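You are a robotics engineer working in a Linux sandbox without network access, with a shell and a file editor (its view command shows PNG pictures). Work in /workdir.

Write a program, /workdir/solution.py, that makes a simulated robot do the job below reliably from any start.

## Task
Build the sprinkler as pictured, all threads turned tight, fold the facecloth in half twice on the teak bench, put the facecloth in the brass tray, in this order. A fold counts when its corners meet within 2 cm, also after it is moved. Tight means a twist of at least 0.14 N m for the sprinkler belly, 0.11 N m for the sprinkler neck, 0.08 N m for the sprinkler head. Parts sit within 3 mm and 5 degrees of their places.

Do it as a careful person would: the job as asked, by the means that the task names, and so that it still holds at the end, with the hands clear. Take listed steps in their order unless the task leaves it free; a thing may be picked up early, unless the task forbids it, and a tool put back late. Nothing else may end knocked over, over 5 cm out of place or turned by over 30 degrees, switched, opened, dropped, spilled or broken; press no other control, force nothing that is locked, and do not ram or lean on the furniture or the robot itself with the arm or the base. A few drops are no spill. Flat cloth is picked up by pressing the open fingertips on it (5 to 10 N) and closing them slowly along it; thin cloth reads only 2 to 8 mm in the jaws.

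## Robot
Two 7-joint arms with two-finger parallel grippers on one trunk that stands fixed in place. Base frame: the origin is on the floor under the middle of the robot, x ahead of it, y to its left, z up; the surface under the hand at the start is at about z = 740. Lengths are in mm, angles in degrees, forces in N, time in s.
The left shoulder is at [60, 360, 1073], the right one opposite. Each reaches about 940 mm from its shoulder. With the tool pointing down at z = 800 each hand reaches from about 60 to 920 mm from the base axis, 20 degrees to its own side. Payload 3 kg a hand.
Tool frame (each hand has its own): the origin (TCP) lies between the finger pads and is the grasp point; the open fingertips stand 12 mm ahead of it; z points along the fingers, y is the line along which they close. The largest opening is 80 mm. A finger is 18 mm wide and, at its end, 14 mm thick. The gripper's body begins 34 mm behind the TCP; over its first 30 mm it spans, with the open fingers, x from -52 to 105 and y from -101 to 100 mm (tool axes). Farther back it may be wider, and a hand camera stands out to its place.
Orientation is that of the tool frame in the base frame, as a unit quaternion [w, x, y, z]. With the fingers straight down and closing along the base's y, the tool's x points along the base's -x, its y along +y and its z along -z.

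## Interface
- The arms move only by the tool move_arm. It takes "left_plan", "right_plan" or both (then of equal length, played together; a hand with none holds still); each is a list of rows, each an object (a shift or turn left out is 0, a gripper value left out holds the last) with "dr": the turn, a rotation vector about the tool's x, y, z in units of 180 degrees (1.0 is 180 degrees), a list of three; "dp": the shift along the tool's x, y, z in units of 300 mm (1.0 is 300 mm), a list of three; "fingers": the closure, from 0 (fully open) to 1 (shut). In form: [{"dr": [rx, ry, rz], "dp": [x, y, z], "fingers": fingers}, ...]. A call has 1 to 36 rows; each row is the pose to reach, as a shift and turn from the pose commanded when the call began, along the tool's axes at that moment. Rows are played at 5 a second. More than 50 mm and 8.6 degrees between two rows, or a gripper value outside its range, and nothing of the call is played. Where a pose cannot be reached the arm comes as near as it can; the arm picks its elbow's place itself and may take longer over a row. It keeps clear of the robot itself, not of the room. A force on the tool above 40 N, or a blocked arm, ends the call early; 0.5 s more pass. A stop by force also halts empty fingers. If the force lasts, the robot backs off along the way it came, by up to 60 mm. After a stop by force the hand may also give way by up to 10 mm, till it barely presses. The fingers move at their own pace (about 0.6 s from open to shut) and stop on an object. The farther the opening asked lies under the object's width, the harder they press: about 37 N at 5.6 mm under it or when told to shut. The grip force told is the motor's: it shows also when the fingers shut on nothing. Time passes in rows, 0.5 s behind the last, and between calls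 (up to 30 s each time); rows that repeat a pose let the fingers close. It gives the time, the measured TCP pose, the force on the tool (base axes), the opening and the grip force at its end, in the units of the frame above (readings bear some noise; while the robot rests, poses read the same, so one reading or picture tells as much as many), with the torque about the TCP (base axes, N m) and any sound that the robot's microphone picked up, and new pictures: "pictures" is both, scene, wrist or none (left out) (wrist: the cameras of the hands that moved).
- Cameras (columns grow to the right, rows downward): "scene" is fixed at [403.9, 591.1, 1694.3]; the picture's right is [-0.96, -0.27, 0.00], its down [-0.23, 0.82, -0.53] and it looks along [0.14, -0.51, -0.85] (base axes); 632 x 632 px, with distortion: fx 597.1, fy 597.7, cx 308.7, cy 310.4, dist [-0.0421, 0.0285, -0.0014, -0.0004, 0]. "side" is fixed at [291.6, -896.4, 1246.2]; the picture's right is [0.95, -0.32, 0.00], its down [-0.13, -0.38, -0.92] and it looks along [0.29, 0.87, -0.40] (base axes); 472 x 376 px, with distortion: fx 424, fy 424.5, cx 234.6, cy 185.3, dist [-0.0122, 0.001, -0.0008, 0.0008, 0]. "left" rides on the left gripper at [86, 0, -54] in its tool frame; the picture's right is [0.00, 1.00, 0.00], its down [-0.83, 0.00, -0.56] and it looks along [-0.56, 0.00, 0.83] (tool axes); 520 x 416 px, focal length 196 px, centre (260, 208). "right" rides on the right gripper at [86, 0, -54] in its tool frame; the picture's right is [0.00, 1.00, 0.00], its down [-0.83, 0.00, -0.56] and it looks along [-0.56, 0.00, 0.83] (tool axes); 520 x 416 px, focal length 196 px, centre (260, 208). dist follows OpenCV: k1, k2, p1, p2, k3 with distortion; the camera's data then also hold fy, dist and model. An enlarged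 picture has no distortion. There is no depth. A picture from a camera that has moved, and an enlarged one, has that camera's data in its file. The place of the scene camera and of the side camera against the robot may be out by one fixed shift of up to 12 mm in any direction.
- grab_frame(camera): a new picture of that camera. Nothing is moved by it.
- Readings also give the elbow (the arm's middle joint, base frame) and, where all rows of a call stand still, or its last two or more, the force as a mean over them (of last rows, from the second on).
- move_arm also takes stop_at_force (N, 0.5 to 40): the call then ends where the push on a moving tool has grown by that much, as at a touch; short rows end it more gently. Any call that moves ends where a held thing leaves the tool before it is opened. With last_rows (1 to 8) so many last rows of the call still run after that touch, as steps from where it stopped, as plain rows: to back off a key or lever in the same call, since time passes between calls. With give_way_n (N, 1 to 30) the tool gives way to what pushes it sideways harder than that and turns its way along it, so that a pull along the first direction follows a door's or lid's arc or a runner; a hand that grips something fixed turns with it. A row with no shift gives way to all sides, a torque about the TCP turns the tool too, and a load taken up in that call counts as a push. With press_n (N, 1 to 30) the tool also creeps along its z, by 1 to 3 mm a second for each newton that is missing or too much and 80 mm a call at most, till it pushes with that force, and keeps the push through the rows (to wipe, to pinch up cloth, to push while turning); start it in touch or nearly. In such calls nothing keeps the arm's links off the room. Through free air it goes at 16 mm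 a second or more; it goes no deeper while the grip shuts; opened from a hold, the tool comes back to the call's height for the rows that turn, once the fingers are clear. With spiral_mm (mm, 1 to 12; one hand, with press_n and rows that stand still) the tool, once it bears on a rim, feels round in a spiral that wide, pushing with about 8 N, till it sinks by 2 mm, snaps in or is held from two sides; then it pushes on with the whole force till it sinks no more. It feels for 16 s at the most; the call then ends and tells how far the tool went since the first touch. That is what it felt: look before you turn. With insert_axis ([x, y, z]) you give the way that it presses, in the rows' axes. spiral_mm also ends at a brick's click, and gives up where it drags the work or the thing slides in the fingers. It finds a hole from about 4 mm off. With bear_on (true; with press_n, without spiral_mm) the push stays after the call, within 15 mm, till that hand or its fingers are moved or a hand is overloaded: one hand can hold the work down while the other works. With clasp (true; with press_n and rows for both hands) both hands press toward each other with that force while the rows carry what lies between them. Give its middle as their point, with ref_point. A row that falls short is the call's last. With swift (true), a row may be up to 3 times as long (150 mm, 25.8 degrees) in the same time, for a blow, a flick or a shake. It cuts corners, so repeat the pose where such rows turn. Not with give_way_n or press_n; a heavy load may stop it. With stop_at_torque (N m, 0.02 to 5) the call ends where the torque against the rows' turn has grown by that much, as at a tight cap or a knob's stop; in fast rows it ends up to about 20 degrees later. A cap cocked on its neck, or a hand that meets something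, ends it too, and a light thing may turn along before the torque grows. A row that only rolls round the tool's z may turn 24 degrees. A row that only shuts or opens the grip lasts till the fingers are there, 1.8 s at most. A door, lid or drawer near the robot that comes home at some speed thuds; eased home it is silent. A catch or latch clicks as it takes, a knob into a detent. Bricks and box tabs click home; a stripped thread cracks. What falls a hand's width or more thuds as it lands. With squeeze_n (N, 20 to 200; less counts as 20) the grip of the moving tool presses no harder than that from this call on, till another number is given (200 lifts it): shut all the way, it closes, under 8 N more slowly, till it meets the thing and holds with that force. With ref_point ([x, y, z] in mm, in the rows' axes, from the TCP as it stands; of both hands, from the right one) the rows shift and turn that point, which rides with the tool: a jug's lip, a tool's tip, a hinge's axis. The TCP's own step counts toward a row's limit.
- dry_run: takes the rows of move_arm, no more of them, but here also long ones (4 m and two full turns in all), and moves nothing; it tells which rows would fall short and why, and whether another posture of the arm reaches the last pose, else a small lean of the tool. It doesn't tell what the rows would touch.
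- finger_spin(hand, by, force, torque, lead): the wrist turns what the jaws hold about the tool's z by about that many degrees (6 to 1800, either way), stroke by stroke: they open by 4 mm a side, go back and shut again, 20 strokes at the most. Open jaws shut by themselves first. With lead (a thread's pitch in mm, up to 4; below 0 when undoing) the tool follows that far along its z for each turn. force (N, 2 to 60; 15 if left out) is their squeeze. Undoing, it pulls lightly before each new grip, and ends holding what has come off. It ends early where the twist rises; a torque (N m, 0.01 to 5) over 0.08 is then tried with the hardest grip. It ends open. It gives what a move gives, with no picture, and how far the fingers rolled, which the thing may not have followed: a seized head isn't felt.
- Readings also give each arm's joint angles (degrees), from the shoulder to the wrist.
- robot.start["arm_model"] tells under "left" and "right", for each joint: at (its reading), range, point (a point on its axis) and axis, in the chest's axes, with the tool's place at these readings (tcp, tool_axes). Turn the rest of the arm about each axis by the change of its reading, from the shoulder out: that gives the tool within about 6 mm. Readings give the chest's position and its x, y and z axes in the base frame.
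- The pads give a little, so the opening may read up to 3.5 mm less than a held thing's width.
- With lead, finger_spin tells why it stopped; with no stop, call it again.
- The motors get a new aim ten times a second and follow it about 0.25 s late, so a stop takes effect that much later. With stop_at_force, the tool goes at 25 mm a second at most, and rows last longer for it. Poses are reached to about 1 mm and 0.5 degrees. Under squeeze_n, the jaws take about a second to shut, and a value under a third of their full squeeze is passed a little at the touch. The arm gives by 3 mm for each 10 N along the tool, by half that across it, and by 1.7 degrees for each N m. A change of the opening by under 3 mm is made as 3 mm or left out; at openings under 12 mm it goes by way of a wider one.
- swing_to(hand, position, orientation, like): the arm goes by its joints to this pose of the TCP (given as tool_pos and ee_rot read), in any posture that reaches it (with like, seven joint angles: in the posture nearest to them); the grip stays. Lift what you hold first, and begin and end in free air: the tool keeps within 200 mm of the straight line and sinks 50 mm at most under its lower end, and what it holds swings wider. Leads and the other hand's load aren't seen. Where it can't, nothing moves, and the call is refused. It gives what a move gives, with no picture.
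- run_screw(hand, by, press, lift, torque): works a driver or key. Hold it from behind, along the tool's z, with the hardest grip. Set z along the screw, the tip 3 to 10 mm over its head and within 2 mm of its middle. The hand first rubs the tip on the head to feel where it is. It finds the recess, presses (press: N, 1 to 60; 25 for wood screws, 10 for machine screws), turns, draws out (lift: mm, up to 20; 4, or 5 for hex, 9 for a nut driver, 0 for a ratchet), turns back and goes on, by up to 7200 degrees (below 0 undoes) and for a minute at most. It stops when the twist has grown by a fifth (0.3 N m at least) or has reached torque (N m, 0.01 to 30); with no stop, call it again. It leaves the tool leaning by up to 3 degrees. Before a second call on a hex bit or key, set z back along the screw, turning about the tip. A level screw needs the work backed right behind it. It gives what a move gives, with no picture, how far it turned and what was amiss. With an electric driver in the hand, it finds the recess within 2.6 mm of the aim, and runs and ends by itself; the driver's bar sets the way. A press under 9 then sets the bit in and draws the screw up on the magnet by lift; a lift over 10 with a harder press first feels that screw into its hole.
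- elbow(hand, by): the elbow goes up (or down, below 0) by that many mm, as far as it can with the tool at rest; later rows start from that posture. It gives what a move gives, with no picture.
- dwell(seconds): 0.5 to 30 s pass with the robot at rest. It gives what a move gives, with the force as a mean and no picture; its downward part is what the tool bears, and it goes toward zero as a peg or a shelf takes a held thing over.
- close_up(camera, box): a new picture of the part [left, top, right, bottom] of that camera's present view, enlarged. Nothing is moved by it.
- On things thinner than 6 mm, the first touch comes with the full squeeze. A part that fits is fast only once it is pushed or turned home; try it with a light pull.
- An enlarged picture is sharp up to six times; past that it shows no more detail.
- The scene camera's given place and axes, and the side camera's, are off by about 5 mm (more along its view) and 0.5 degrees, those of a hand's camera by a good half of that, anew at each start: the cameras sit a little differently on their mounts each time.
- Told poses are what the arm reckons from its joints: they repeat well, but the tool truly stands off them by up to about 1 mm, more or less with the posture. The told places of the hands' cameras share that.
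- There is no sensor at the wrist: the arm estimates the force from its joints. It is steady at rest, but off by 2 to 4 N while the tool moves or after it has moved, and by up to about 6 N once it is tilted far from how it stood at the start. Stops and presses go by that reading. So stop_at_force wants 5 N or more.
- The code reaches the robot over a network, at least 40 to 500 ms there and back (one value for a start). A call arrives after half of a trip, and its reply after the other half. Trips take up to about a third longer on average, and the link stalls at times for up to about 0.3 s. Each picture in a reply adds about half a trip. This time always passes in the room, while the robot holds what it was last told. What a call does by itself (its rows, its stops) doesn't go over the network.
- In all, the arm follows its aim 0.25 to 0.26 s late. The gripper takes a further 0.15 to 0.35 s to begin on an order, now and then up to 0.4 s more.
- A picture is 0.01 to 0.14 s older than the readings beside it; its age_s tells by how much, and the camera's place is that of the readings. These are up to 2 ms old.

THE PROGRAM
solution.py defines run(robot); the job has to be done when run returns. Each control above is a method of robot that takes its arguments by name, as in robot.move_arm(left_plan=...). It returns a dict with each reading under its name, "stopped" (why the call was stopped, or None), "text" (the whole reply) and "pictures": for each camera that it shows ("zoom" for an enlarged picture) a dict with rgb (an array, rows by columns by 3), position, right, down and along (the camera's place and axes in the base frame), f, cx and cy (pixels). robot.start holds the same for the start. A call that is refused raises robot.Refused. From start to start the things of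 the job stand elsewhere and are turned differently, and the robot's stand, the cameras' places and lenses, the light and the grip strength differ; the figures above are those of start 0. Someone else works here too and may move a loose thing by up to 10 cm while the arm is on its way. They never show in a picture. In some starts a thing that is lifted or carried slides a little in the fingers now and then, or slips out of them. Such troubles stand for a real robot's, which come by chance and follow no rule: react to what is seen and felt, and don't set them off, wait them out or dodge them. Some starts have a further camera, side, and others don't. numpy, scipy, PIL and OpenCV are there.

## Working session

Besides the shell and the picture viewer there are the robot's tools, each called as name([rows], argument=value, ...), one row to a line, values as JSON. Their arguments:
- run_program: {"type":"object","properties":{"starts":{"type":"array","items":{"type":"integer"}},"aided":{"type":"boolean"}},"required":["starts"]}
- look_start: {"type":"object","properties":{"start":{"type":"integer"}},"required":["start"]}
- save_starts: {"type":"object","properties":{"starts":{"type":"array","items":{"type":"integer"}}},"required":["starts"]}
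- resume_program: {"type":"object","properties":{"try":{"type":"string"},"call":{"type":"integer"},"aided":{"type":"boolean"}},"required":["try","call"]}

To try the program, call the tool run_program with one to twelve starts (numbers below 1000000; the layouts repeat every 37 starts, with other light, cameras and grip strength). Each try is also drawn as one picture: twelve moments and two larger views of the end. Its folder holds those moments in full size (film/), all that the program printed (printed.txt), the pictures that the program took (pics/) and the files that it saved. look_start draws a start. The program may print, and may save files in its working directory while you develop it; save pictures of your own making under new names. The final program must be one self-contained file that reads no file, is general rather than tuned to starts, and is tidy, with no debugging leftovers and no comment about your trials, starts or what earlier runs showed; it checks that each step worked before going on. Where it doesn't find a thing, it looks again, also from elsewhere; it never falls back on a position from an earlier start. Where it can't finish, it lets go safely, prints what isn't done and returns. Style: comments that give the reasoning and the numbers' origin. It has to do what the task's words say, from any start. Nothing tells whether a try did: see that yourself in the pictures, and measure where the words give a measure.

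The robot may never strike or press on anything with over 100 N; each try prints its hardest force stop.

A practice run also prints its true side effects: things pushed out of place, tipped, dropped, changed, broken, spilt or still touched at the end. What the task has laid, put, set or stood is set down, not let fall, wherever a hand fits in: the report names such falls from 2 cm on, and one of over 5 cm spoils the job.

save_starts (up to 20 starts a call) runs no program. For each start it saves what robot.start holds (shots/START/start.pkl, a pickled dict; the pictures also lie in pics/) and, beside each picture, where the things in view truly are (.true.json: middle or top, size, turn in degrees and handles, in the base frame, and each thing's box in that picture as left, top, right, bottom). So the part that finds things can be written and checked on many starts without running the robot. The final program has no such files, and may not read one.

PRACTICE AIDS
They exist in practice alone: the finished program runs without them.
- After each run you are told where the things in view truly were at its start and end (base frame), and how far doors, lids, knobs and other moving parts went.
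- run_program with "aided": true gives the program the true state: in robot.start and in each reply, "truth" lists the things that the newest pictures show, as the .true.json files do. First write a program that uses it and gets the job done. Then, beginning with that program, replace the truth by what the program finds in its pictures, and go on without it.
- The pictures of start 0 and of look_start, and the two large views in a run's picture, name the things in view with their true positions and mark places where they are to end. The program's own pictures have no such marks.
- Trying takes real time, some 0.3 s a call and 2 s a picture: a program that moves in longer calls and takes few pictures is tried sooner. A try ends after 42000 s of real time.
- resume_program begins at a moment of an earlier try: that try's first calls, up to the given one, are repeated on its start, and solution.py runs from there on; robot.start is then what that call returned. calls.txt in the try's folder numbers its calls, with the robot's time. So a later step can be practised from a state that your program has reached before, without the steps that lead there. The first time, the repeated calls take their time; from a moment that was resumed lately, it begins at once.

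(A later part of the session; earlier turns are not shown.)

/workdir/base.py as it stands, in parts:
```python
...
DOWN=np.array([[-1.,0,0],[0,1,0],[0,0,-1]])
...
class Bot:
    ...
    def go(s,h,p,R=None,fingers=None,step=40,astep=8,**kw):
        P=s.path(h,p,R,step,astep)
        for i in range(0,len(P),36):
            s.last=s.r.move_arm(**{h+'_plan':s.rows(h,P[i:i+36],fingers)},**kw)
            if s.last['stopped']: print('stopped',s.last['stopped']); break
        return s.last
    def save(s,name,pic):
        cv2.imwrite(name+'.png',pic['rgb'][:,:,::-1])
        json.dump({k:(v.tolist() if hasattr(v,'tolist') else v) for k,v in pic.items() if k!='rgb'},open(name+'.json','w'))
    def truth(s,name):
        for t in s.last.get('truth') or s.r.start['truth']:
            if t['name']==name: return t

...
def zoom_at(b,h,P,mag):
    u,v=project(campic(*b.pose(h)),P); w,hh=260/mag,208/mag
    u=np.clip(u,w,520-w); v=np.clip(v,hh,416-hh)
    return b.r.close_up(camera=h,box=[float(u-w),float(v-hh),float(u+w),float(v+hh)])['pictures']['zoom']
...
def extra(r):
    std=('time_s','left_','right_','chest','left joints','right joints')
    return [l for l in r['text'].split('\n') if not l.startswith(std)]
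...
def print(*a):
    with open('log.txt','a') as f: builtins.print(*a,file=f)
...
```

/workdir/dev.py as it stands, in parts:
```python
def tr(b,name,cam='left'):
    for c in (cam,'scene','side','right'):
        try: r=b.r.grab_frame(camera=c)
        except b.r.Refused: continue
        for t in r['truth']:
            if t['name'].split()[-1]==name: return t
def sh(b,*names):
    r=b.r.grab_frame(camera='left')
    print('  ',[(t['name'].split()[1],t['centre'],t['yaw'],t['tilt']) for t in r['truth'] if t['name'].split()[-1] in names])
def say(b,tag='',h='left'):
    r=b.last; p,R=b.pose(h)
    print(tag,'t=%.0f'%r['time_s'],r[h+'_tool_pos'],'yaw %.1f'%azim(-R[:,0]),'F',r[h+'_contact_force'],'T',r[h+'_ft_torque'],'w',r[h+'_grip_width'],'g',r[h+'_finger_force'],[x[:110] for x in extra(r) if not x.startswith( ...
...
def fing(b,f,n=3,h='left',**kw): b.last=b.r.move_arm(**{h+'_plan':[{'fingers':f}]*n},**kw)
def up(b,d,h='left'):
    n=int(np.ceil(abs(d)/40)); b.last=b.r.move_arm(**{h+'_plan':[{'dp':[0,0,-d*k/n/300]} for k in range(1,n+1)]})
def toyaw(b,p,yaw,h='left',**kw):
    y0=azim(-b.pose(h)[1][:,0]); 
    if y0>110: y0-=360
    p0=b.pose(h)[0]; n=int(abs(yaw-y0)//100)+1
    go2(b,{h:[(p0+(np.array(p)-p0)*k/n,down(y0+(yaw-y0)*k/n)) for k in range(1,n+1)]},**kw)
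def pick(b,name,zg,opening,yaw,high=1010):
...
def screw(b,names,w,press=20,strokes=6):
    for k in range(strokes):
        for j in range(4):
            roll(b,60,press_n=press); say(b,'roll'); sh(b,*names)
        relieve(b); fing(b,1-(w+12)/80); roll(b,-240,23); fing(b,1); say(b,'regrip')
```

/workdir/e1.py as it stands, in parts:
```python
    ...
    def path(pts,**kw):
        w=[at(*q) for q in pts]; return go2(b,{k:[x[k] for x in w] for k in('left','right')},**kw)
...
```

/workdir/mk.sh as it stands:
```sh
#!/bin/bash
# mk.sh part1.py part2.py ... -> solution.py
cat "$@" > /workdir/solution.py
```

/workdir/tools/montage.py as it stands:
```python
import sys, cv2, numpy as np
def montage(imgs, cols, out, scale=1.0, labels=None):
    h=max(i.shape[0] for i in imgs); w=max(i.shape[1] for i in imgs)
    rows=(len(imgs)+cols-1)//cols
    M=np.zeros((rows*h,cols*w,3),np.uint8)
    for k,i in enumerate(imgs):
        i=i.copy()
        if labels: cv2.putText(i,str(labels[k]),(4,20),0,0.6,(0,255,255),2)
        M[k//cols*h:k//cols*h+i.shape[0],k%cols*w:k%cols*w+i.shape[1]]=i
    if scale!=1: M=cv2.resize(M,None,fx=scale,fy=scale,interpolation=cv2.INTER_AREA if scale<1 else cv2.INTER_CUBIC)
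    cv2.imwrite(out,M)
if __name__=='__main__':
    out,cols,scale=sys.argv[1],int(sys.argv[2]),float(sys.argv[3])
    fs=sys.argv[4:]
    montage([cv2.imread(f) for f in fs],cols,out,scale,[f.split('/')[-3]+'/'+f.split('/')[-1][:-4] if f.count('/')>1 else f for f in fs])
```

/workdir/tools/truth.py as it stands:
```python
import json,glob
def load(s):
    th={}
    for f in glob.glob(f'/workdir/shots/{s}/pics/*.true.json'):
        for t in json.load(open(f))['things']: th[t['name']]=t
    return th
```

```bash
cd /workdir; cat > tools/lg.sh <<'E'
cat runs/$1*/log.txt | sed "s/stopped in row [0-9]* (left hand)://g; s/the force on the tool changed by as much as was asked.*/TOUCH/; s/\.0\([],]\)/\1/g; s/[(']//g; s/ \[\]$//" | tr -d ',' | awk '/^   /{printf "%s",$0; next}{printf "\n%s",$0}' | cut -c1-${2:-240}; echo
E
chmod +x tools/lg.sh; tools/lg.sh 017
```

```text
[479. 292. 816.]
down t=185 [415.4 395.3 778.6] yaw -89.8 F [1 -1.8 2.8] T [0.2 0.18 -0.03] w 29.6 g 0.1
grip t=187 [415.3 395.3 778.5] yaw -89.8 F [1 -2 2.8] T [0.2 0.18 -0.04] w 13.0 g 27.2   [thimble [479 291 869] 31 1) belly [479 292 816] -116 0)]
stopped  TOUCH
thimble in t=198 [479.7 291.8 866.4] yaw 0.1 F [-0.7 -1.5 3] T [0.28 -0.07 0.01] w 13.0 g 27.6 [ TOUCH   [thimble [479 292 850] 31 0) belly [479 292 816] -116 0)]   [thimble [479 292 850] 31 0) belly [479 292 816] -116 0)]
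down t=213 [492.3 370.4 839.9] yaw -0.1 F [-0.7 -1.8 4.4] T [0.25 -0.03 -0.05] w 29.0 g 0.2
grip t=214 [492.3 370.6 840] yaw -0.1 F [-0.8 -1.5 4.4] T [0.25 -0.01 -0.06] w 12.1 g 27.6   [thimble [479 292 850] 31 0) belly [479 292 816] -116 0) neck [479 292 922] -29 0)]
stopped  TOUCH
neck on t=224 [479 291.7 938.3] yaw 60.2 F [-0.5 -1.7 2.8] T [0.24 -0.04 -0.06] w 12.1 g 26.9 [ TOUCH   [thimble [480 291 850] 31 0) belly [479 292 816] -116 0) neck [479 292 902] -29 0)]
roll t=226 [479.8 292.3 937.7] yaw 0.1 F [-3.2 -4.4 19.2] T [0.2 0.4 -0.23] w 12.1 g 26.8   [foot [479 292 769] 17 0) belly [479 292 816] -116 0) neck [480 292 902] -88 0)]
roll t=229 [479.7 292.4 937.2] yaw -59.7 F [-3.1 -3.3 18.1] T [0.14 0 -0.1] w 12.1 g 27.2   [foot [480 292 769] 17 0) belly [480 292 816] -116 0) neck [480 292 902] -149 0)]
roll t=232 [480.1 292 937] yaw -119.7 F [-2 -1.5 17.9] T [0.17 0.07 -0.15] w 12.1 g 27.6   [foot [480 292 769] 17 0) belly [480 292 816] -116 0) neck [480 292 901] 152 0)]
roll t=234 [480.5 291.6 936.6] yaw -180.0 F [-3 -1.3 16.3] T [0.04 0.28 -0.16] w 12.1 g 27.4   [foot [480 292 769] 17 0) belly [480 292 816] -116 0) neck [480 291 901] 92 0)]
regrip t=244 [478.8 291.8 934.5] yaw 60.0 F [0.3 -3 1.3] T [0.39 0.02 0.04] w 12.1 g 26.9
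roll t=246 [479.4 292.1 934] yaw 0.2 F [-2.4 -0.8 19.7] T [0 -0.04 -0.09] w 12.1 g 27.0   [foot [480 292 769] 17 0) belly [480 292 816] -116 0) neck [480 292 901] 32 0)]
roll t=249 [480.2 292 933.3] yaw -60.0 F [-3.2 -0.2 20.2] T [0.25 0.19 -0.02] w 12.1 g 27.1   [foot [480 292 769] 17 0) belly [480 292 816] -116 0) neck [480 291 900] -28 0)]
roll t=252 [480.7 292.2 932.8] yaw -120.1 F [-1.6 -0.3 20.2] T [0.33 0.11 -0.12] w 12.1 g 27.1   [foot [480 292 769] 17 0) belly [480 292 816] -116 0) neck [480 292 900] -88 0)]
roll t=254 [481 292.2 932.7] yaw -179.9 F [-1.3 0.2 19.3] T [0.11 0.28 -0.13] w 12.1 g 27.1   [foot [480 292 769] 17 0) belly [480 292 816] -116 0) neck [480 292 899] -148 0)]
regrip t=263 [479.4 291.8 931.1] yaw 60.0 F [0 -2.8 3] T [0.19 -0.13 -0.07] w 12.1 g 27.1
roll t=265 [479.6 292 930] yaw -0.0 F [-0.3 -1.3 19.5] T [0.11 0.28 0.01] w 12.1 g 27.0   [foot [480 292 769] 16 0) belly [480 292 816] -116 0) neck [480 292 899] 152 0)]
roll t=267 [480.7 292.3 929.7] yaw -59.9 F [-2.8 -1.7 21.9] T [0.25 0.09 -0.16] w 12.1 g 26.9   [foot [480 292 769] 16 0) belly [481 292 816] -116 0) neck [481 291 899] 93 0)]
roll t=270 [481.2 292.4 929.2] yaw -120.0 F [-0.5 -0.4 16.5] T [0.29 0.4 0.02] w 12.1 g 26.7   [foot [481 292 769] 16 0) belly [481 292 816] -116 0) neck [481 292 899] 33 0)]
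roll t=272 [481.4 292.1 928.8] yaw -179.9 F [-0.2 -1 22.1] T [0.33 0.32 0] w 12.1 g 26.8   [foot [481 292 769] 16 0) belly [481 292 816] -117 0) neck [481 292 898] -27 0)]
regrip t=282 [478.7 291.9 928.2] yaw 59.9 F [-0.8 -0.2 2.3] T [-0.08 -0.34 0] w 12.2 g 26.4
roll t=284 [479.6 291.9 927.5] yaw -0.0 F [-0.5 -1.6 18.4] T [0.2 0.28 -0.11] w 12.2 g 27.0   [foot [480 292 769] 16 0) belly [480 292 816] -117 0) neck [481 292 898] -87 0)]
roll t=286 [480.4 292.6 927.2] yaw -59.9 F [-0.6 0.1 14.1] T [-0.15 -0.11 -0.19] w 12.2 g 26.8   [foot [480 292 769] 16 0) belly [481 292 816] -117 0) neck [481 292 898] -146 0)]
roll t=289 [481 292.6 926.7] yaw -119.9 F [-3.7 1.2 20] T [0.05 -0.05 -0.07] w 12.2 g 27.3   [foot [481 292 769] 16 0) belly [481 292 816] -117 0) neck [481 292 897] 154 0)]
roll t=291 [481.7 291.9 926.3] yaw -180.0 F [0.4 -2.2 22.3] T [0.18 0.03 0.02] w 12.2 g 27.2   [foot [481 292 769] 16 0) belly [481 292 816] -117 0) neck [481 292 897] 94 0)]
regrip t=301 [479.3 291.6 925] yaw 60.1 F [-0.2 -2.2 3.4] T [0.15 -0.1 -0.12] w 12.3 g 26.9
roll t=303 [480.4 291.9 924.5] yaw -0.1 F [-3.5 -1.7 17.7] T [0.17 -0.03 -0.14] w 12.3 g 27.3   [foot [480 292 769] 16 0) belly [481 292 816] -117 0) neck [481 292 897] 34 0)]
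roll t=305 [480.5 292.8 923.4] yaw -59.7 F [-1.5 1.3 16.3] T [-0.07 0.08 0.07] w 12.2 g 27.2   [foot [481 292 769] 16 0) belly [481 292 816] -117 0) neck [481 292 896] -17 0)]
roll t=308 [481 292.9 918.4] yaw -119.7 F [2.3 0.1 15.5] T [0.29 0.1 0.08] w 12.3 g 26.9   [foot [481 292 769] 15 0) belly [481 292 816] -118 0) neck [480 291 896] -19 0)]
roll t=310 [480.9 292.8 917.6] yaw -179.7 F [0.4 0.9 18.7] T [0.21 -0.01 0.06] w 12.4 g 26.6   [foot [483 293 769] 9 0) belly [483 293 816] -124 0) neck [483 293 896] -36 0)]
regrip t=320 [479.2 292 916.4] yaw 60.1 F [0.8 -3.2 3.9] T [0.35 0.04 -0.14] w 19.8 g 27.3
```

```bash
cd /workdir
tail -1 runs/017_start27/calls.txt
cat > e2.py <<'E'
def run(robot):
    b=Bot(robot); h='left'
    fing(b,0.5); up(b,90); S=np.array(tr(b,'neck')['centre']); print(S)
    pick(b,'collar',764,45,0)
    toyaw(b,[S[0],S[1],1010],0); b.go(h,[S[0],S[1],972]); sh(b,'neck','collar')
    b.go(h,[S[0],S[1],915],step=5,stop_at_force=6); say(b,'collar on'); sh(b,'neck','collar')
    fing(b,0.5); up(b,80);  sh(b,'neck','collar'); b.save('z_a',zoom_at(b,h,[S[0],S[1],915],3)); 
    S=np.array(tr(b,'neck')['centre'])
    pick(b,'head',772,44,0,high=1010)
    toyaw(b,[S[0],S[1],1010],60); b.go(h,[S[0],S[1],980]); sh(b,'head','neck')
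    b.go(h,[S[0],S[1],960],step=3,stop_at_force=6); say(b,'head on'); sh(b,'head','neck')
    screw(b,('foot','belly','neck','head'),26,strokes=6,press=30)
E
./mk.sh base.py dev.py e2.py
```

```text
203 320.2 s move_arm
```

resume_program(try="017_start27", call=203, aided=true)

```text
start 27: the program ran to its end; ended at 490 s after 104 calls; force stops 0; side effects: sprinkler neck is still touched; sprinkler rose is still touched; picture: runs/018_start27/film.png
truly, at the start (base frame, mm): sprinkler foot middle [474.0, 288.0, 769.0], turned 44.0 degrees; sieve thimble middle [413.0, 395.0, 762.0], turned -58.0 degrees; petal collar middle [382.0, 302.0, 755.0], turned 128.0 degrees; sprinkler belly middle [586.0, 361.0, 786.0], turned -88.0 degrees; sprinkler neck middle [490.0, 371.0, 804.0], turned -88.0 degrees; sprinkler head middle [347.0, 400.0, 763.0], turned -22.0 degrees; facecloth middle [591.0, -355.0, 761.0], its own corners [[550.0, -270.0, 774.0], [631.0, -246.0, 743.0], [623.0, -301.0, 766.0], [483.0, -403.0, 748.0]], 27% lying open; teak bench top [683.0, 178.0, 740.0], turned -90.0 degrees; towel tray top [448.0, 56.0, 744.0], turned -89.0 degrees; sprinkler board middle [487.0, 303.0, 745.0], turned -88.0 degrees; sprinkler leaflet middle [821.0, 241.0, 873.0], turned -94.0 degrees; brass tray middle [448.0, 56.0, 749.0], turned -89.0 degrees
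truly, at the end (base frame, mm): sprinkler foot middle [486.0, 294.0, 769.0], turned -19.0 degrees; sieve thimble middle [486.0, 294.0, 850.0], turned -5.0 degrees; petal collar middle [485.0, 294.0, 910.0], turned 99.0 degrees; sprinkler belly middle [486.0, 294.0, 816.0], turned -152.0 degrees; sprinkler neck middle [486.0, 294.0, 896.0], turned -64.0 degrees; sprinkler head middle [486.0, 294.0, 955.0], turned 8.0 degrees; facecloth middle [591.0, -355.0, 761.0], its own corners [[550.0, -270.0, 774.0], [631.0, -246.0, 743.0], [623.0, -301.0, 766.0], [483.0, -403.0, 748.0]], 27% lying open; teak bench top [683.0, 178.0, 740.0], turned -90.0 degrees; towel tray top [448.0, 56.0, 744.0], turned -89.0 degrees; sprinkler board middle [490.0, 303.0, 745.0], turned -89.0 degrees; brass tray middle [448.0, 56.0, 749.0], turned -89.0 degrees; sprinkler leaflet middle [821.0, 241.0, 873.0], turned -94.0 degrees
```

```bash
cd /workdir; tools/lg.sh 018
```

```text
[483. 293. 896.]
down t=334 [384.4 302.6 764.4] yaw -0.1 F [0.6 -1.9 2.4] T [0.23 0.12 -0.05] w 44.8 g 0.2
grip t=336 [384.5 302.6 764.6] yaw -0.1 F [0.5 -1.9 2.3] T [0.24 0.12 -0.03] w 29.1 g 26.4   [collar [482 293 962] 128 0) neck [483 293 896] -36 0)]
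stopped  TOUCH
collar on t=346 [483.6 293.5 919.4] yaw -0.1 F [-0.9 -1.8 3.3] T [0.24 0.03 0.04] w 29.1 g 27.3 [ TOUCH   [collar [484 293 910] 128 0) neck [483 293 896] -36 0)]   [collar [484 293 910] 128 0) neck [483 293 896] -36 0)]
down t=362 [349.2 400.5 771.9] yaw 0.3 F [0.6 0.5 3.2] T [0 0 -0.13] w 44.1 g 0.1
grip t=364 [349.1 400.4 772] yaw 0.3 F [0.6 0.5 3.3] T [0 0 -0.13] w 24.5 g 27.1   [neck [483 293 896] -36 0) head [483 293 972] 36 0)]
stopped  TOUCH
head on t=372 [483 293.5 967.5] yaw 59.5 F [0.8 1.1 3.1] T [0.08 0.14 -0.02] w 24.5 g 27.0 [ TOUCH   [neck [483 293 896] -36 0) head [483 293 958] 36 0)]
roll t=375 [484.2 293 965] yaw -0.2 F [-4 -1.8 26.3] T [0.13 -0.1 -0.04] w 24.8 g 27.0   [foot [483 293 769] 10 0) belly [483 293 816] -123 0) neck [484 293 896] -36 0) head [484 293 958] -24 0)]
roll t=378 [484.3 292.2 961.4] yaw -60.1 F [-3.6 -3.4 27.4] T [0.28 0.06 0.02] w 24.5 g 27.2   [foot [484 293 769] 10 0) belly [484 293 816] -123 0) neck [484 293 896] -36 0) head [484 293 958] -85 0)]
roll t=380 [484.4 292.3 960.1] yaw -120.4 F [-4.8 -2.5 29.3] T [-0.01 -0.09 -0.14] w 24.8 g 26.8   [foot [484 293 769] 9 0) belly [484 293 816] -123 0) neck [484 293 896] -36 0) head [485 293 957] -146 0)]
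roll t=383 [484.6 293 959.8] yaw 179.9 F [-5.2 -0.7 29.4] T [-0.03 0.05 -0.18] w 24.8 g 27.2   [foot [484 293 769] 9 0) belly [484 293 816] -124 0) neck [485 293 896] -36 0) head [485 293 957] 154 1)]
regrip t=393 [483.5 292.9 957.4] yaw 59.8 F [0.9 -1.3 0.9] T [0.17 -0.07 -0.2] w 25.3 g 27.6
roll t=395 [484.3 293.8 956.9] yaw -0.3 F [-4.9 -4.9 29.2] T [0.28 0.1 -0.01] w 25.3 g 27.1   [foot [484 293 769] 9 0) belly [485 293 816] -124 0) neck [485 293 896] -36 0) head [485 293 957] 94 0)]
roll t=398 [484.9 293.5 956.4] yaw -60.3 F [-3.2 0.6 30.3] T [0.12 0.16 -0.09] w 25.3 g 26.4   [foot [485 293 769] 9 0) belly [485 293 816] -124 0) neck [485 293 896] -36 0) head [485 293 957] 34 0)]
roll t=400 [485.6 293.5 955.7] yaw -120.2 F [-1 0.6 29.7] T [-0.05 0.22 -0.1] w 25.3 g 27.0   [foot [485 293 769] 9 0) belly [485 293 816] -124 0) neck [485 293 896] -36 0) head [485 293 956] -25 0)]
roll t=403 [486 292.8 955.6] yaw 179.9 F [-1.2 -1.8 28.5] T [0.3 -0.01 -0.01] w 25.3 g 27.1   [foot [485 293 769] 9 0) belly [485 293 816] -124 0) neck [485 293 896] -36 0) head [485 293 956] -85 0)]
regrip t=412 [483.1 293.6 952.7] yaw 59.7 F [1.2 -3.6 1.6] T [0.35 0.26 -0.08] w 25.2 g 27.0
roll t=414 [484.9 293.1 951.7] yaw -0.3 F [-5 -2.8 32.4] T [0.41 0.02 -0.1] w 25.2 g 27.2   [foot [485 293 769] 9 0) belly [485 293 816] -123 0) neck [486 293 896] -36 0) head [486 292 956] -145 0)]
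roll t=417 [485.8 293.5 951.2] yaw -60.2 F [-2.4 0.9 28.4] T [0.19 0.28 -0.15] w 25.2 g 26.4   [foot [485 293 769] 9 0) belly [485 293 816] -123 0) neck [486 293 896] -36 0) head [486 292 956] 155 1)]
roll t=419 [486.1 293.1 950.9] yaw -120.3 F [0.7 2.2 28.9] T [-0.08 0.22 -0.09] w 25.2 g 27.1   [foot [485 293 769] 9 0) belly [485 293 816] -123 0) neck [485 292 896] -36 0) head [485 292 955] 96 0)]
roll t=422 [486 292.5 950.3] yaw 179.9 F [1.4 -0.9 28.7] T [-0.1 0.41 0.03] w 25.3 g 27.1   [foot [485 293 769] 9 0) belly [485 293 816] -124 0) neck [485 293 896] -36 0) head [485 293 955] 36 0)]
regrip t=431 [483.1 292.8 946.7] yaw 59.7 F [1.4 -2 1.2] T [0.17 0.15 -0.11] w 22.3 g 27.2
roll t=433 [484.4 293.8 934.4] yaw -0.2 F [-0.5 -1.8 14] T [0.39 0.04 0.09] w 12.0 g 27.4   [foot [485 294 769] -11 0) belly [485 294 816] -144 0) neck [485 293 896] -56 0) head [485 293 955] 16 0)]
roll t=436 [486 292.5 933.8] yaw -59.9 F [-0.7 -4.1 28.9] T [0.14 0.25 0.23] w 12.0 g 26.9   [foot [485 294 769] -11 0) belly [485 294 816] -144 0) neck [485 294 896] -57 0) head [485 294 955] 15 0)]
roll t=439 [485.6 293.5 933.9] yaw -119.9 F [-3 -0.1 28.9] T [0.25 0.45 0.11] w 11.9 g 26.9   [foot [485 294 769] -12 0) belly [486 294 816] -145 0) neck [486 293 896] -57 0) head [486 293 955] 15 0)]
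roll t=442 [485.1 293.7 934] yaw -179.8 F [-4.1 0.5 28.7] T [0.45 0.1 0.15] w 12.0 g 26.8   [foot [486 294 769] -13 0) belly [486 294 816] -146 0) neck [486 293 896] -58 0) head [486 293 955] 14 0)]
regrip t=451 [484.7 293 934.2] yaw 59.9 F [3.1 -1.2 7.5] T [0.19 -0.02 0.02] w 11.9 g 26.6
roll t=453 [485.7 293.4 934] yaw 0.5 F [-1.5 -0.4 27.9] T [0.24 -0.01 0.2] w 12.0 g 27.2   [foot [486 294 769] -14 0) belly [486 293 816] -147 0) neck [486 293 896] -59 0) head [486 293 955] 13 0)]
roll t=456 [487.3 291.1 933.9] yaw -59.5 F [-0.4 -6.7 32.2] T [0.19 0.11 0.24] w 12.1 g 26.6   [foot [486 294 769] -15 0) belly [486 294 816] -147 0) neck [485 294 896] -60 0) head [485 294 955] 12 0)]
roll t=458 [485 292.4 934] yaw -119.5 F [-2.3 -1 27.2] T [0.13 0.36 0.11] w 12.0 g 27.5   [foot [486 294 769] -15 0) belly [486 294 816] -148 0) neck [486 294 896] -61 0) head [486 294 955] 11 0)]
roll t=461 [485.4 293.9 934.2] yaw -179.7 F [-2.2 -0.4 30] T [0.75 0.49 0.2] w 11.9 g 27.3   [foot [486 294 769] -16 0) belly [486 294 816] -149 0) neck [486 293 896] -61 0) head [486 293 955] 11 0)]
regrip t=470 [485.2 293.2 934.2] yaw 59.9 F [2.1 -1.6 11.9] T [0.24 0.05 -0.13] w 12.0 g 27.2
roll t=472 [486.1 293.4 934] yaw 0.2 F [-2.4 0 30] T [0.46 -0.17 0.28] w 11.9 g 27.4   [foot [486 293 769] -17 0) belly [486 293 816] -150 0) neck [486 293 896] -62 0) head [486 293 955] 10 0)]
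roll t=475 [486.8 291.9 934.1] yaw -59.5 F [0 -5.5 31.5] T [0.08 0.2 0.24] w 12.0 g 26.8   [foot [486 293 769] -18 0) belly [486 293 816] -150 0) neck [486 294 896] -63 0) head [485 294 955] 9 0)]
roll t=478 [484.9 291.3 933.9] yaw -119.8 F [-5.7 -3.2 30.9] T [0 0.45 0.17] w 12.0 g 27.5   [foot [486 294 769] -18 0) belly [486 294 816] -151 0) neck [486 294 896] -64 0) head [486 294 955] 8 0)]
roll t=480 [484.4 293.2 934] yaw -179.7 F [-6.1 1 28.9] T [0.2 0.31 0.18] w 12.0 g 26.8   [foot [486 294 769] -19 0) belly [486 294 816] -152 0) neck [486 293 896] -65 0) head [487 293 955] 7 0)]
regrip t=490 [484.5 292.9 934.1] yaw 59.6 F [2.7 -2.7 11.2] T [0.34 0.02 -0.27] w 12.0 g 27.3
```

```bash
cd /workdir
cat > e2.py <<'E'
def E(yaw,pitch=0,roll=0): return Rot.from_euler('ZYX',[yaw,pitch,roll],degrees=True).as_matrix()@DOWN
def run(robot):
    b=Bot(robot); h='left'
    P=np.array([520,640,900.])
    b.go(h,[520,640,1020],E(0)); b.go(h,P,E(-90),fingers=0.5)
    for pitch,roll in [(0,0),(20,0),(35,0),(45,0),(55,0),(65,0),(75,0),(-20,0),(-30,0),(-40,0),(-50,0),(-60,0),(0,15),(0,25),(0,-25),(0,35)]:
        R=E(-90,pitch,roll)
        c=np.array([[x,y,z] for x in(-52,105) for y in (-101,101) for z in(-34,-64)]+[[x,y,12] for x in (-9,9) for y in (-34,34)])
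        low=-(c@R.T)[:,2].min()
        b.go(h,[520,640,740+low+60],R); b.go(h,[520,640,740+low+10],R)
        r=b.go(h,[520,640,740],R,step=3,stop_at_force=6)
        print(pitch,roll,'box %.1f'%low,'touch %.1f'%(r['left_tool_pos'][2]-740),r['left_contact_force'],r['left_joint angles'],[x[:90] for x in extra(r) if 'changed by' not in x])
        b.go(h,[520,640,880],R)
E
./mk.sh base.py dev.py e2.py
```

```text
(no output)
```

run_program(starts=[27])

```text
start 27: the program ran to its end; ended at 123 s after 66 calls; force stops 0; side effects: none; picture: runs/019_start27/film.png
truly, at the start (base frame, mm): sprinkler foot middle [474.0, 288.0, 769.0], turned 44.0 degrees; sieve thimble middle [413.0, 395.0, 762.0], turned -58.0 degrees; petal collar middle [382.0, 302.0, 755.0], turned 128.0 degrees; sprinkler belly middle [586.0, 361.0, 786.0], turned -88.0 degrees; sprinkler neck middle [490.0, 371.0, 804.0], turned -88.0 degrees; sprinkler head middle [347.0, 400.0, 763.0], turned -22.0 degrees; facecloth middle [591.0, -355.0, 761.0], its own corners [[550.0, -270.0, 774.0], [631.0, -246.0, 743.0], [623.0, -301.0, 766.0], [483.0, -403.0, 748.0]], 27% lying open; teak bench top [683.0, 178.0, 740.0], turned -90.0 degrees; towel tray top [448.0, 56.0, 744.0], turned -89.0 degrees; sprinkler board middle [487.0, 303.0, 745.0], turned -88.0 degrees; sprinkler leaflet middle [821.0, 241.0, 873.0], turned -94.0 degrees; brass tray middle [448.0, 56.0, 749.0], turned -89.0 degrees
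truly, at the end (base frame, mm): sprinkler foot middle [474.0, 288.0, 769.0], turned 44.0 degrees; sieve thimble middle [413.0, 395.0, 762.0], turned -58.0 degrees; petal collar middle [382.0, 302.0, 755.0], turned 128.0 degrees; sprinkler belly middle [586.0, 361.0, 786.0], turned -88.0 degrees; sprinkler neck middle [490.0, 371.0, 804.0], turned -88.0 degrees; sprinkler head middle [347.0, 400.0, 763.0], turned -22.0 degrees; facecloth middle [591.0, -355.0, 761.0], its own corners [[550.0, -270.0, 774.0], [631.0, -246.0, 743.0], [623.0, -301.0, 766.0], [483.0, -403.0, 748.0]], 27% lying open; teak bench top [683.0, 178.0, 740.0], turned -90.0 degrees; towel tray top [448.0, 56.0, 744.0], turned -89.0 degrees; sprinkler board middle [487.0, 303.0, 745.0], turned -88.0 degrees; brass tray middle [448.0, 56.0, 749.0], turned -89.0 degrees
```

```bash
cd /workdir; grep -v ^stopped runs/019*/log.txt
```

```text
0 0 box 12.0 touch 12.7 [-1.2, -1.8, 3.2] [-23.2, 33.5, -6.8, 126.8, 11.0, 20.1, -129.1] []
20 0 box 14.4 touch 14.6 [0.3, 2.0, 1.3] [-1.9, 36.4, -27.0, 131.6, -20.7, 7.6, -92.8] []
35 0 box 15.0 touch 15.4 [1.0, -0.3, 1.0] [17.3, 45.0, -44.5, 130.5, -43.4, 5.6, -61.9] []
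45 0 box 14.8 touch 15.2 [-2.3, 0.8, 1.9] [27.4, 52.4, -51.8, 129.4, -52.5, 7.6, -45.9] []
55 0 box 23.1 touch 17.0 [0.4, 1.1, 1.6] [34.1, 58.4, -54.9, 128.0, -58.0, 12.4, -34.6] []
65 0 box 32.8 touch 28.2 [0.6, 0.2, 2.3] [39.7, 62.5, -56.4, 127.7, -60.5, 19.7, -27.6] []
75 0 box 41.4 touch 38.4 [0.8, 0.1, 1.8] [43.6, 66.5, -56.4, 126.7, -60.4, 27.9, -24.1] ['the left wrist leant on something, up to 14 N', 'stops so far: 1']
-20 0 box 14.4 touch 14.7 [1.3, -0.6, 3.6] [-39.9, 36.0, 5.3, 117.8, 20.6, 40.0, -142.5] ['stops so far: 1']
-30 0 box 23.1 touch 15.2 [0.1, -3.4, 3.5] [-43.9, 39.2, 6.9, 112.0, 24.4, 50.9, -147.0] ['stops so far: 1']
-40 0 box 41.4 touch 23.3 [0.4, -2.0, 2.4] [-47.6, 42.2, 8.3, 106.3, 27.4, 62.1, -149.3] ['stops so far: 1']
-50 0 box 58.6 touch 81.6 [-0.3, -1.9, 3.6] [-49.8, 37.6, 9.7, 105.6, 28.7, 72.5, -148.1] ['the left wrist leant on something, up to 17 N', 'stops so far: 4', 'stopped in row 20 (left hand): the arm was blocked; the commanded pose is now the measured']
-60 0 box 73.9 touch 85.3 [0.5, -0.8, 3.3] [-50.3, 38.0, 10.2, 105.0, 29.1, 74.5, -148.3] ['the left wrist leant on something, up to 24 N', 'stops so far: 8', 'stopped in row 3 (left hand): the arm was blocked; the commanded pose is now the measured ']
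0 15 box 20.4 touch 21.0 [0.5, -1.2, 3.8] [-41.6, 32.4, 12.4, 133.1, 28.9, 2.5, -150.7] ['stops so far: 9']
0 25 box 25.2 touch 25.6 [0.6, -1.5, 1.8] [-65.7, 39.1, 38.1, 133.3, 49.4, -10.2, -178.7] ['stops so far: 9']
0 -25 box 25.2 touch 25.7 [-0.8, -0.1, 3.2] [-23.6, 38.4, -4.9, 109.6, -10.0, 54.8, -110.4] ['stops so far: 9']
0 35 box 30.1 touch 29.8 [-0.9, -0.6, 2.2] [-86.8, 54.1, 55.6, 136.8, 37.2, -23.1, -182.7] ['stops so far: 9']
```

```bash
cd /workdir
ls runs/019_start27/film; python3 tools/montage.py v/a.png 3 0.8 $(ls runs/019_start27/film/* | sed -n '6p;8p;9p')
```

```text
00_0s.png
01_13s.png
02_20s.png
03_33s.png
04_46s.png
05_59s.png
06_65s.png
07_78s.png
08_93s.png
09_106s.png
10_113s.png
11_123s.png
```

View /workdir/v/a.png

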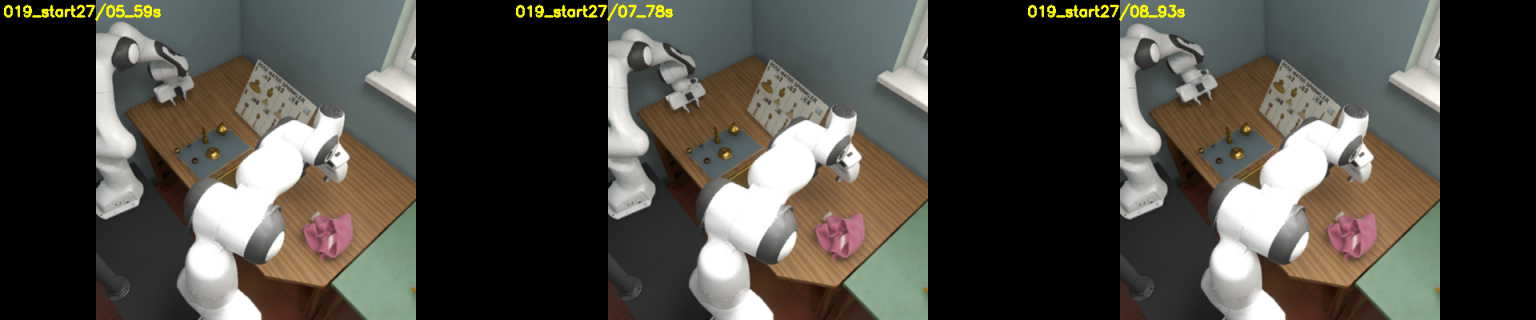

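```bash
cd /workdir; python3 - <<'E'
import sys; sys.path.insert(0,'tools')
from truth import load
import numpy as np
names=['sprinkler foot','sprinkler belly','sieve thimble','sprinkler neck','petal collar','sprinkler head']
for s in range(37):
    T=load(s); 
    if 'sprinkler leaflet' not in T or 'sprinkler board' not in T: print(s,'missing'); continue
    B=T['sprinkler board']; L=T['sprinkler leaflet']; a=np.radians(L['yaw']+90); n=np.array([np.cos(a),np.sin(a)])
    bc=np.array(B['centre'][:2]); ba=np.radians(B['yaw']+90); Rb=np.array([[np.cos(ba),np.sin(ba)],[-np.sin(ba),np.cos(ba)]])
    out=[]
    for k in names:
        if k not in T: out.append(k.split()[1][:2]+' ?'); continue
        c=np.array(T[k]['centre'][:2]); q=Rb@(c-bc); d=(np.array(L['centre'][:2])-c)@n-96
        nn=min(np.linalg.norm(c-T[j]['centre'][:2]) for j in names if j!=k and j in T)
        out.append('%s%4d%5d t%-3d L%-3d n%-3d'%(k.split()[1][:2],q[0],q[1],T[k]['tilt'],d,nn))
    be=T['teak bench']['top']; tr=T['brass tray']['centre']
    print('%2d'%s,'%d,%d,%d'%(*bc,B['yaw']+90),'e%d w%d'%(bc[0]-be[0]+390,be[1]+647-bc[1]),'|'.join(out))
E
```

```text
 0 544,309,-3 e201 w516 fo  20  -62 t0   L216 n101|be 121  -74 t99  L115 n101|th-157  -21 t0   L397 n96 |ne   5   68 t0   L245 n72 |co-106 -103 t0   L338 n96 |he -58  102 t0   L312 n72 
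 1 531,306,0 e188 w519 fo  20  -62 t0   L240 n87 |be 120   25 t99  L155 n110|th -61  130 t76  L350 n68 |ne  10   25 t96  L264 n86 |co -76   14 t0   L347 n54 |he -88   67 t0   L367 n54 
2 missing
 3 550,270,1 e207 w505 fo  23  -48 t0   L189 n114|be 110   29 t99  L98  n116|th-112   84 t0   L318 n84 |ne -35   50 t96  L242 n84 |co-156  -92 t27  L371 n91 |he-145   -1 t0   L355 n91 
 4 509,153,1 e216 w522 fo -17  -35 t0   L223 n76 |be  -9   46 t99  L208 n82 |th-157   -3 t0   L359 n70 |ne  56  -17 t96  L148 n76 |co-194  -63 t0   L401 n70 |he-123  166 t134 L311 n165
 5 438,307,0 e195 w518 fo  67   55 t0   L123 n112|be 131  -38 t99  L75  n112|th -48   90 t0   L232 n80 |ne -54  -54 t96  L260 n69 |co -73   13 t0   L268 n66 |he-136   -8 t0   L334 n66 
 6 488,257,0 e195 w518 fo -33  -68 t0   L275 n88 |be 123 -179 t102 L123 n191|th -74   68 t0   L311 n98 |ne  20   40 t96  L218 n98 |co-158   -8 t25  L398 n84 |he-120  -83 t0   L362 n84 
 7 532,278,3 e189 w497 fo  94  -64 t0   L154 n89 |be  85   24 t99  L184 n85 |th-141  102 t0   L424 n108|ne   7  -11 t96  L251 n82 |co -67  -46 t0   L316 n66 |he -72   19 t0   L336 n66 
 8 492,269,2 e199 w506 fo  -6  -21 t0   L222 n85 |be  79  -20 t99  L136 n86 |th-185   87 t180 L390 n186|ne -38 -100 t96  L260 n85 |co  77   84 t0   L128 n105|he-199  -98 t180 L421 n161
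 9 588,207,0 e195 w518 fo -11  -23 t0   L286 n108|be 109    5 t99  L178 n59 |th -61   73 t0   L360 n101|ne 108  -54 t96  L163 n59 |co-154   16 t32  L435 n77 |he-161   93 t2   L461 n77 
10 488,257,0 e195 w518 fo  20  -62 t0   L205 n86 |be 117    1 t99  L114 n101|th-114  101 t0   L353 n78 |ne  22   37 t96  L212 n99 |co -65  -79 t0   L288 n86 |he-114   23 t0   L346 n78 
11 438,307,0 e195 w518 fo -22  -60 t0   L280 n88 |be 122   65 t99  L138 n77 |th-163   70 t76  L423 n104|ne  48   42 t96  L211 n77 |co -93   -7 t0   L351 n88 |he-190  -51 t94  L448 n106
12 488,207,0 e195 w518 fo -28  -53 t0   L282 n86 |be 109  -32 t99  L149 n138|th-139   65 t0   L408 n104|ne -39   33 t96  L305 n86 |co  57  120 t23  L222 n129|he-145  -89 t0   L393 n122
13 480,312,-2 e187 w513 fo  54  -43 t0   L193 n108|be 100   55 t0   L151 n92 |th  35  122 t76  L218 n92 |ne -33   30 t96  L283 n86 |co -63  -50 t0   L311 n85 |he-144  -23 t0   L392 n85 
14 441,313,0 e198 w512 fo  21  -62 t0   L204 n77 |be 122  -13 t99  L103 n94 |th 139  129 t76  L86  n72 |ne  32   15 t96  L193 n77 |co  72  102 t0   L153 n72 |he -72    3 t0   L297 n104
15 438,307,0 e195 w518 fo  20  -62 t0   L184 n100|be  85   46 t99  L123 n99 |th-107   31 t0   L314 n85 |ne -14   33 t96  L221 n93 |co-142  -47 t0   L346 n85 |he -70  131 t75  L281 n106
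16 424,256,0 e181 w519 fo  21  -62 t0   L232 n72 |be  47   64 t99  L228 n115|th -70   54 t0   L341 n117|ne  91  -43 t91  L166 n72 |co -75  -92 t0   L321 n100|he-146  152 t180 L433 n124
17 438,307,0 e195 w518 fo  -4  -31 t0   L256 n89 |be 121  -11 t99  L131 n126|th-140   75 t0   L392 n93 |ne -52   44 t96  L304 n89 |co -93 -100 t0   L345 n83 |he-120  -21 t0   L372 n83 
18 488,257,0 e195 w518 fo  -6  -67 t0   L209 n96 |be  36   57 t99  L165 n110|th -64   10 t0   L266 n96 |ne 110  -29 t96  L93  n113|co ?|he-101  -96 t0   L305 n99 
19 538,257,0 e195 w518 fo  73  -75 t0   L168 n116|be  61   41 t99  L204 n77 |th -77  -64 t0   L317 n98 |ne -34   52 t96  L299 n95 |co 114   98 t0   L164 n77 |he-164  -17 t0   L412 n98 
20 471,308,0 e178 w517 fo  56  -45 t0   L190 n90 |be 100   54 t0   L134 n108|th-100   95 t0   L328 n67 |ne -18    7 t96  L257 n90 |co-137   38 t0   L372 n67 |he-137  -58 t0   L383 n96 
21 488,357,0 e195 w518 fo   7   11 t0   L231 n78 |be  95   66 t99  L139 n75 |th -51   90 t0   L283 n74 |ne  90  -13 t94  L150 n79 |co  23   88 t0   L209 n74 |he -85  -31 t0   L325 n101
22 574,258,2 e181 w517 fo  36  -68 t0   L219 n102|be  61   30 t99  L176 n82 |th -93  122 t0   L310 n70 |ne -20   32 t96  L256 n82 |co-121   57 t0   L350 n70 |he -94  -97 t0   L353 n134
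23 445,356,1 e202 w519 fo -17  -75 t0   L232 n87 |be  84  -46 t99  L131 n105|th-163  -86 t76  L378 n123|ne -37   42 t96  L254 n58 |co -70   -5 t0   L286 n58 |he-132  153 t180 L351 n145
24 579,222,4 e186 w503 fo  19  -62 t0   L228 n89 |be 120    2 t99  L131 n120|th -99  100 t0   L355 n109|ne  -1   29 t96  L255 n79 |co -60  -23 t0   L311 n69 |he-127   -5 t0   L378 n69 
25 412,263,4 e169 w512 fo  67  -69 t0   L190 n129|be 100   55 t0   L136 n76 |th -78   68 t0   L310 n91 |ne  24   63 t96  L209 n76 |co-100  -97 t0   L360 n80 |he -70  -22 t0   L318 n80 
26 426,376,8 e183 w499 fo  33  -66 t0   L196 n119|be 102   31 t99  L129 n116|th -86  -71 t0   L316 n66 |ne -12   46 t96  L244 n76 |co-151  -82 t45  L381 n66 |he -76    3 t0   L307 n76 
27 487,303,2 e194 w522 fo -13  -14 t0   L253 n84 |be 100   54 t0   L146 n96 |th -70   94 t0   L321 n66 |ne   5   67 t0   L243 n80 |co-104    2 t0   L346 n93 |he-136  101 t0   L387 n66 
28 586,211,2 e193 w514 fo  19  -62 t0   L200 n106|be 120   25 t99  L109 n104|th-140  119 t0   L379 n137|ne  17   43 t96  L213 n104|co -86   -5 t0   L311 n114|he -64 -146 t180 L275 n118
29 538,307,0 e195 w518 fo  77  -61 t0   L151 n118|be 100   55 t0   L122 n118|th -86  -32 t0   L313 n46 |ne -28   26 t96  L252 n82 |co-154   82 t33  L375 n132|he-126  -55 t0   L354 n46 
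30 434,363,1 e191 w512 fo -33   47 t0   L253 n80 |be  61   51 t99  L159 n95 |th-100   91 t0   L324 n80 |ne 116  -49 t96  L96  n114|co-129  -97 t0   L337 n67 |he -62  -90 t0   L270 n67 
31 523,304,1 e180 w521 fo -30   -6 t0   L261 n82 |be  91   28 t99  L142 n94 |th -58   98 t0   L296 n70 |ne   5   67 t0   L231 n70 |co-144  -92 t0   L369 n143|he-133   84 t0   L370 n76 
32 431,260,-4 e188 w515 fo  70  -65 t0   L188 n100|be  91   32 t99  L165 n93 |th -42   98 t0   L299 n57 |ne   5   67 t0   L251 n57 |co -85  -98 t0   L345 n114|he -81   16 t0   L339 n90 
33 548,324,7 e205 w501 fo  20  -61 t0   L201 n85 |be  96   11 t99  L118 n105|th -95    7 t0   L309 n69 |ne -18   14 t96  L231 n77 |co -65   85 t0   L270 n83 |he-163   24 t0   L374 n69 
34 496,206,1 e203 w519 fo -26  -42 t0   L231 n84 |be  94   29 t99  L111 n97 |th -79   39 t0   L285 n77 |ne  -2   38 t96  L208 n77 |co -52  112 t46  L259 n78 |he  81  126 t75  L126 n98 
35 538,357,0 e195 w518 fo -21  -29 t0   L220 n140|be 103   83 t99  L87  n91 |th-162   47 t76  L354 n74 |ne 118   -7 t96  L80  n91 |co-137  117 t27  L323 n74 |he   4  154 t180 L179 n121
36 538,307,0 e195 w518 fo  20  -62 t0   L230 n80 |be  40   64 t99  L188 n59 |th 114  118 t0   L106 n85 |ne -47  -17 t96  L288 n80 |co-114  105 t0   L333 n139|he  29  122 t0   L189 n59 
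```

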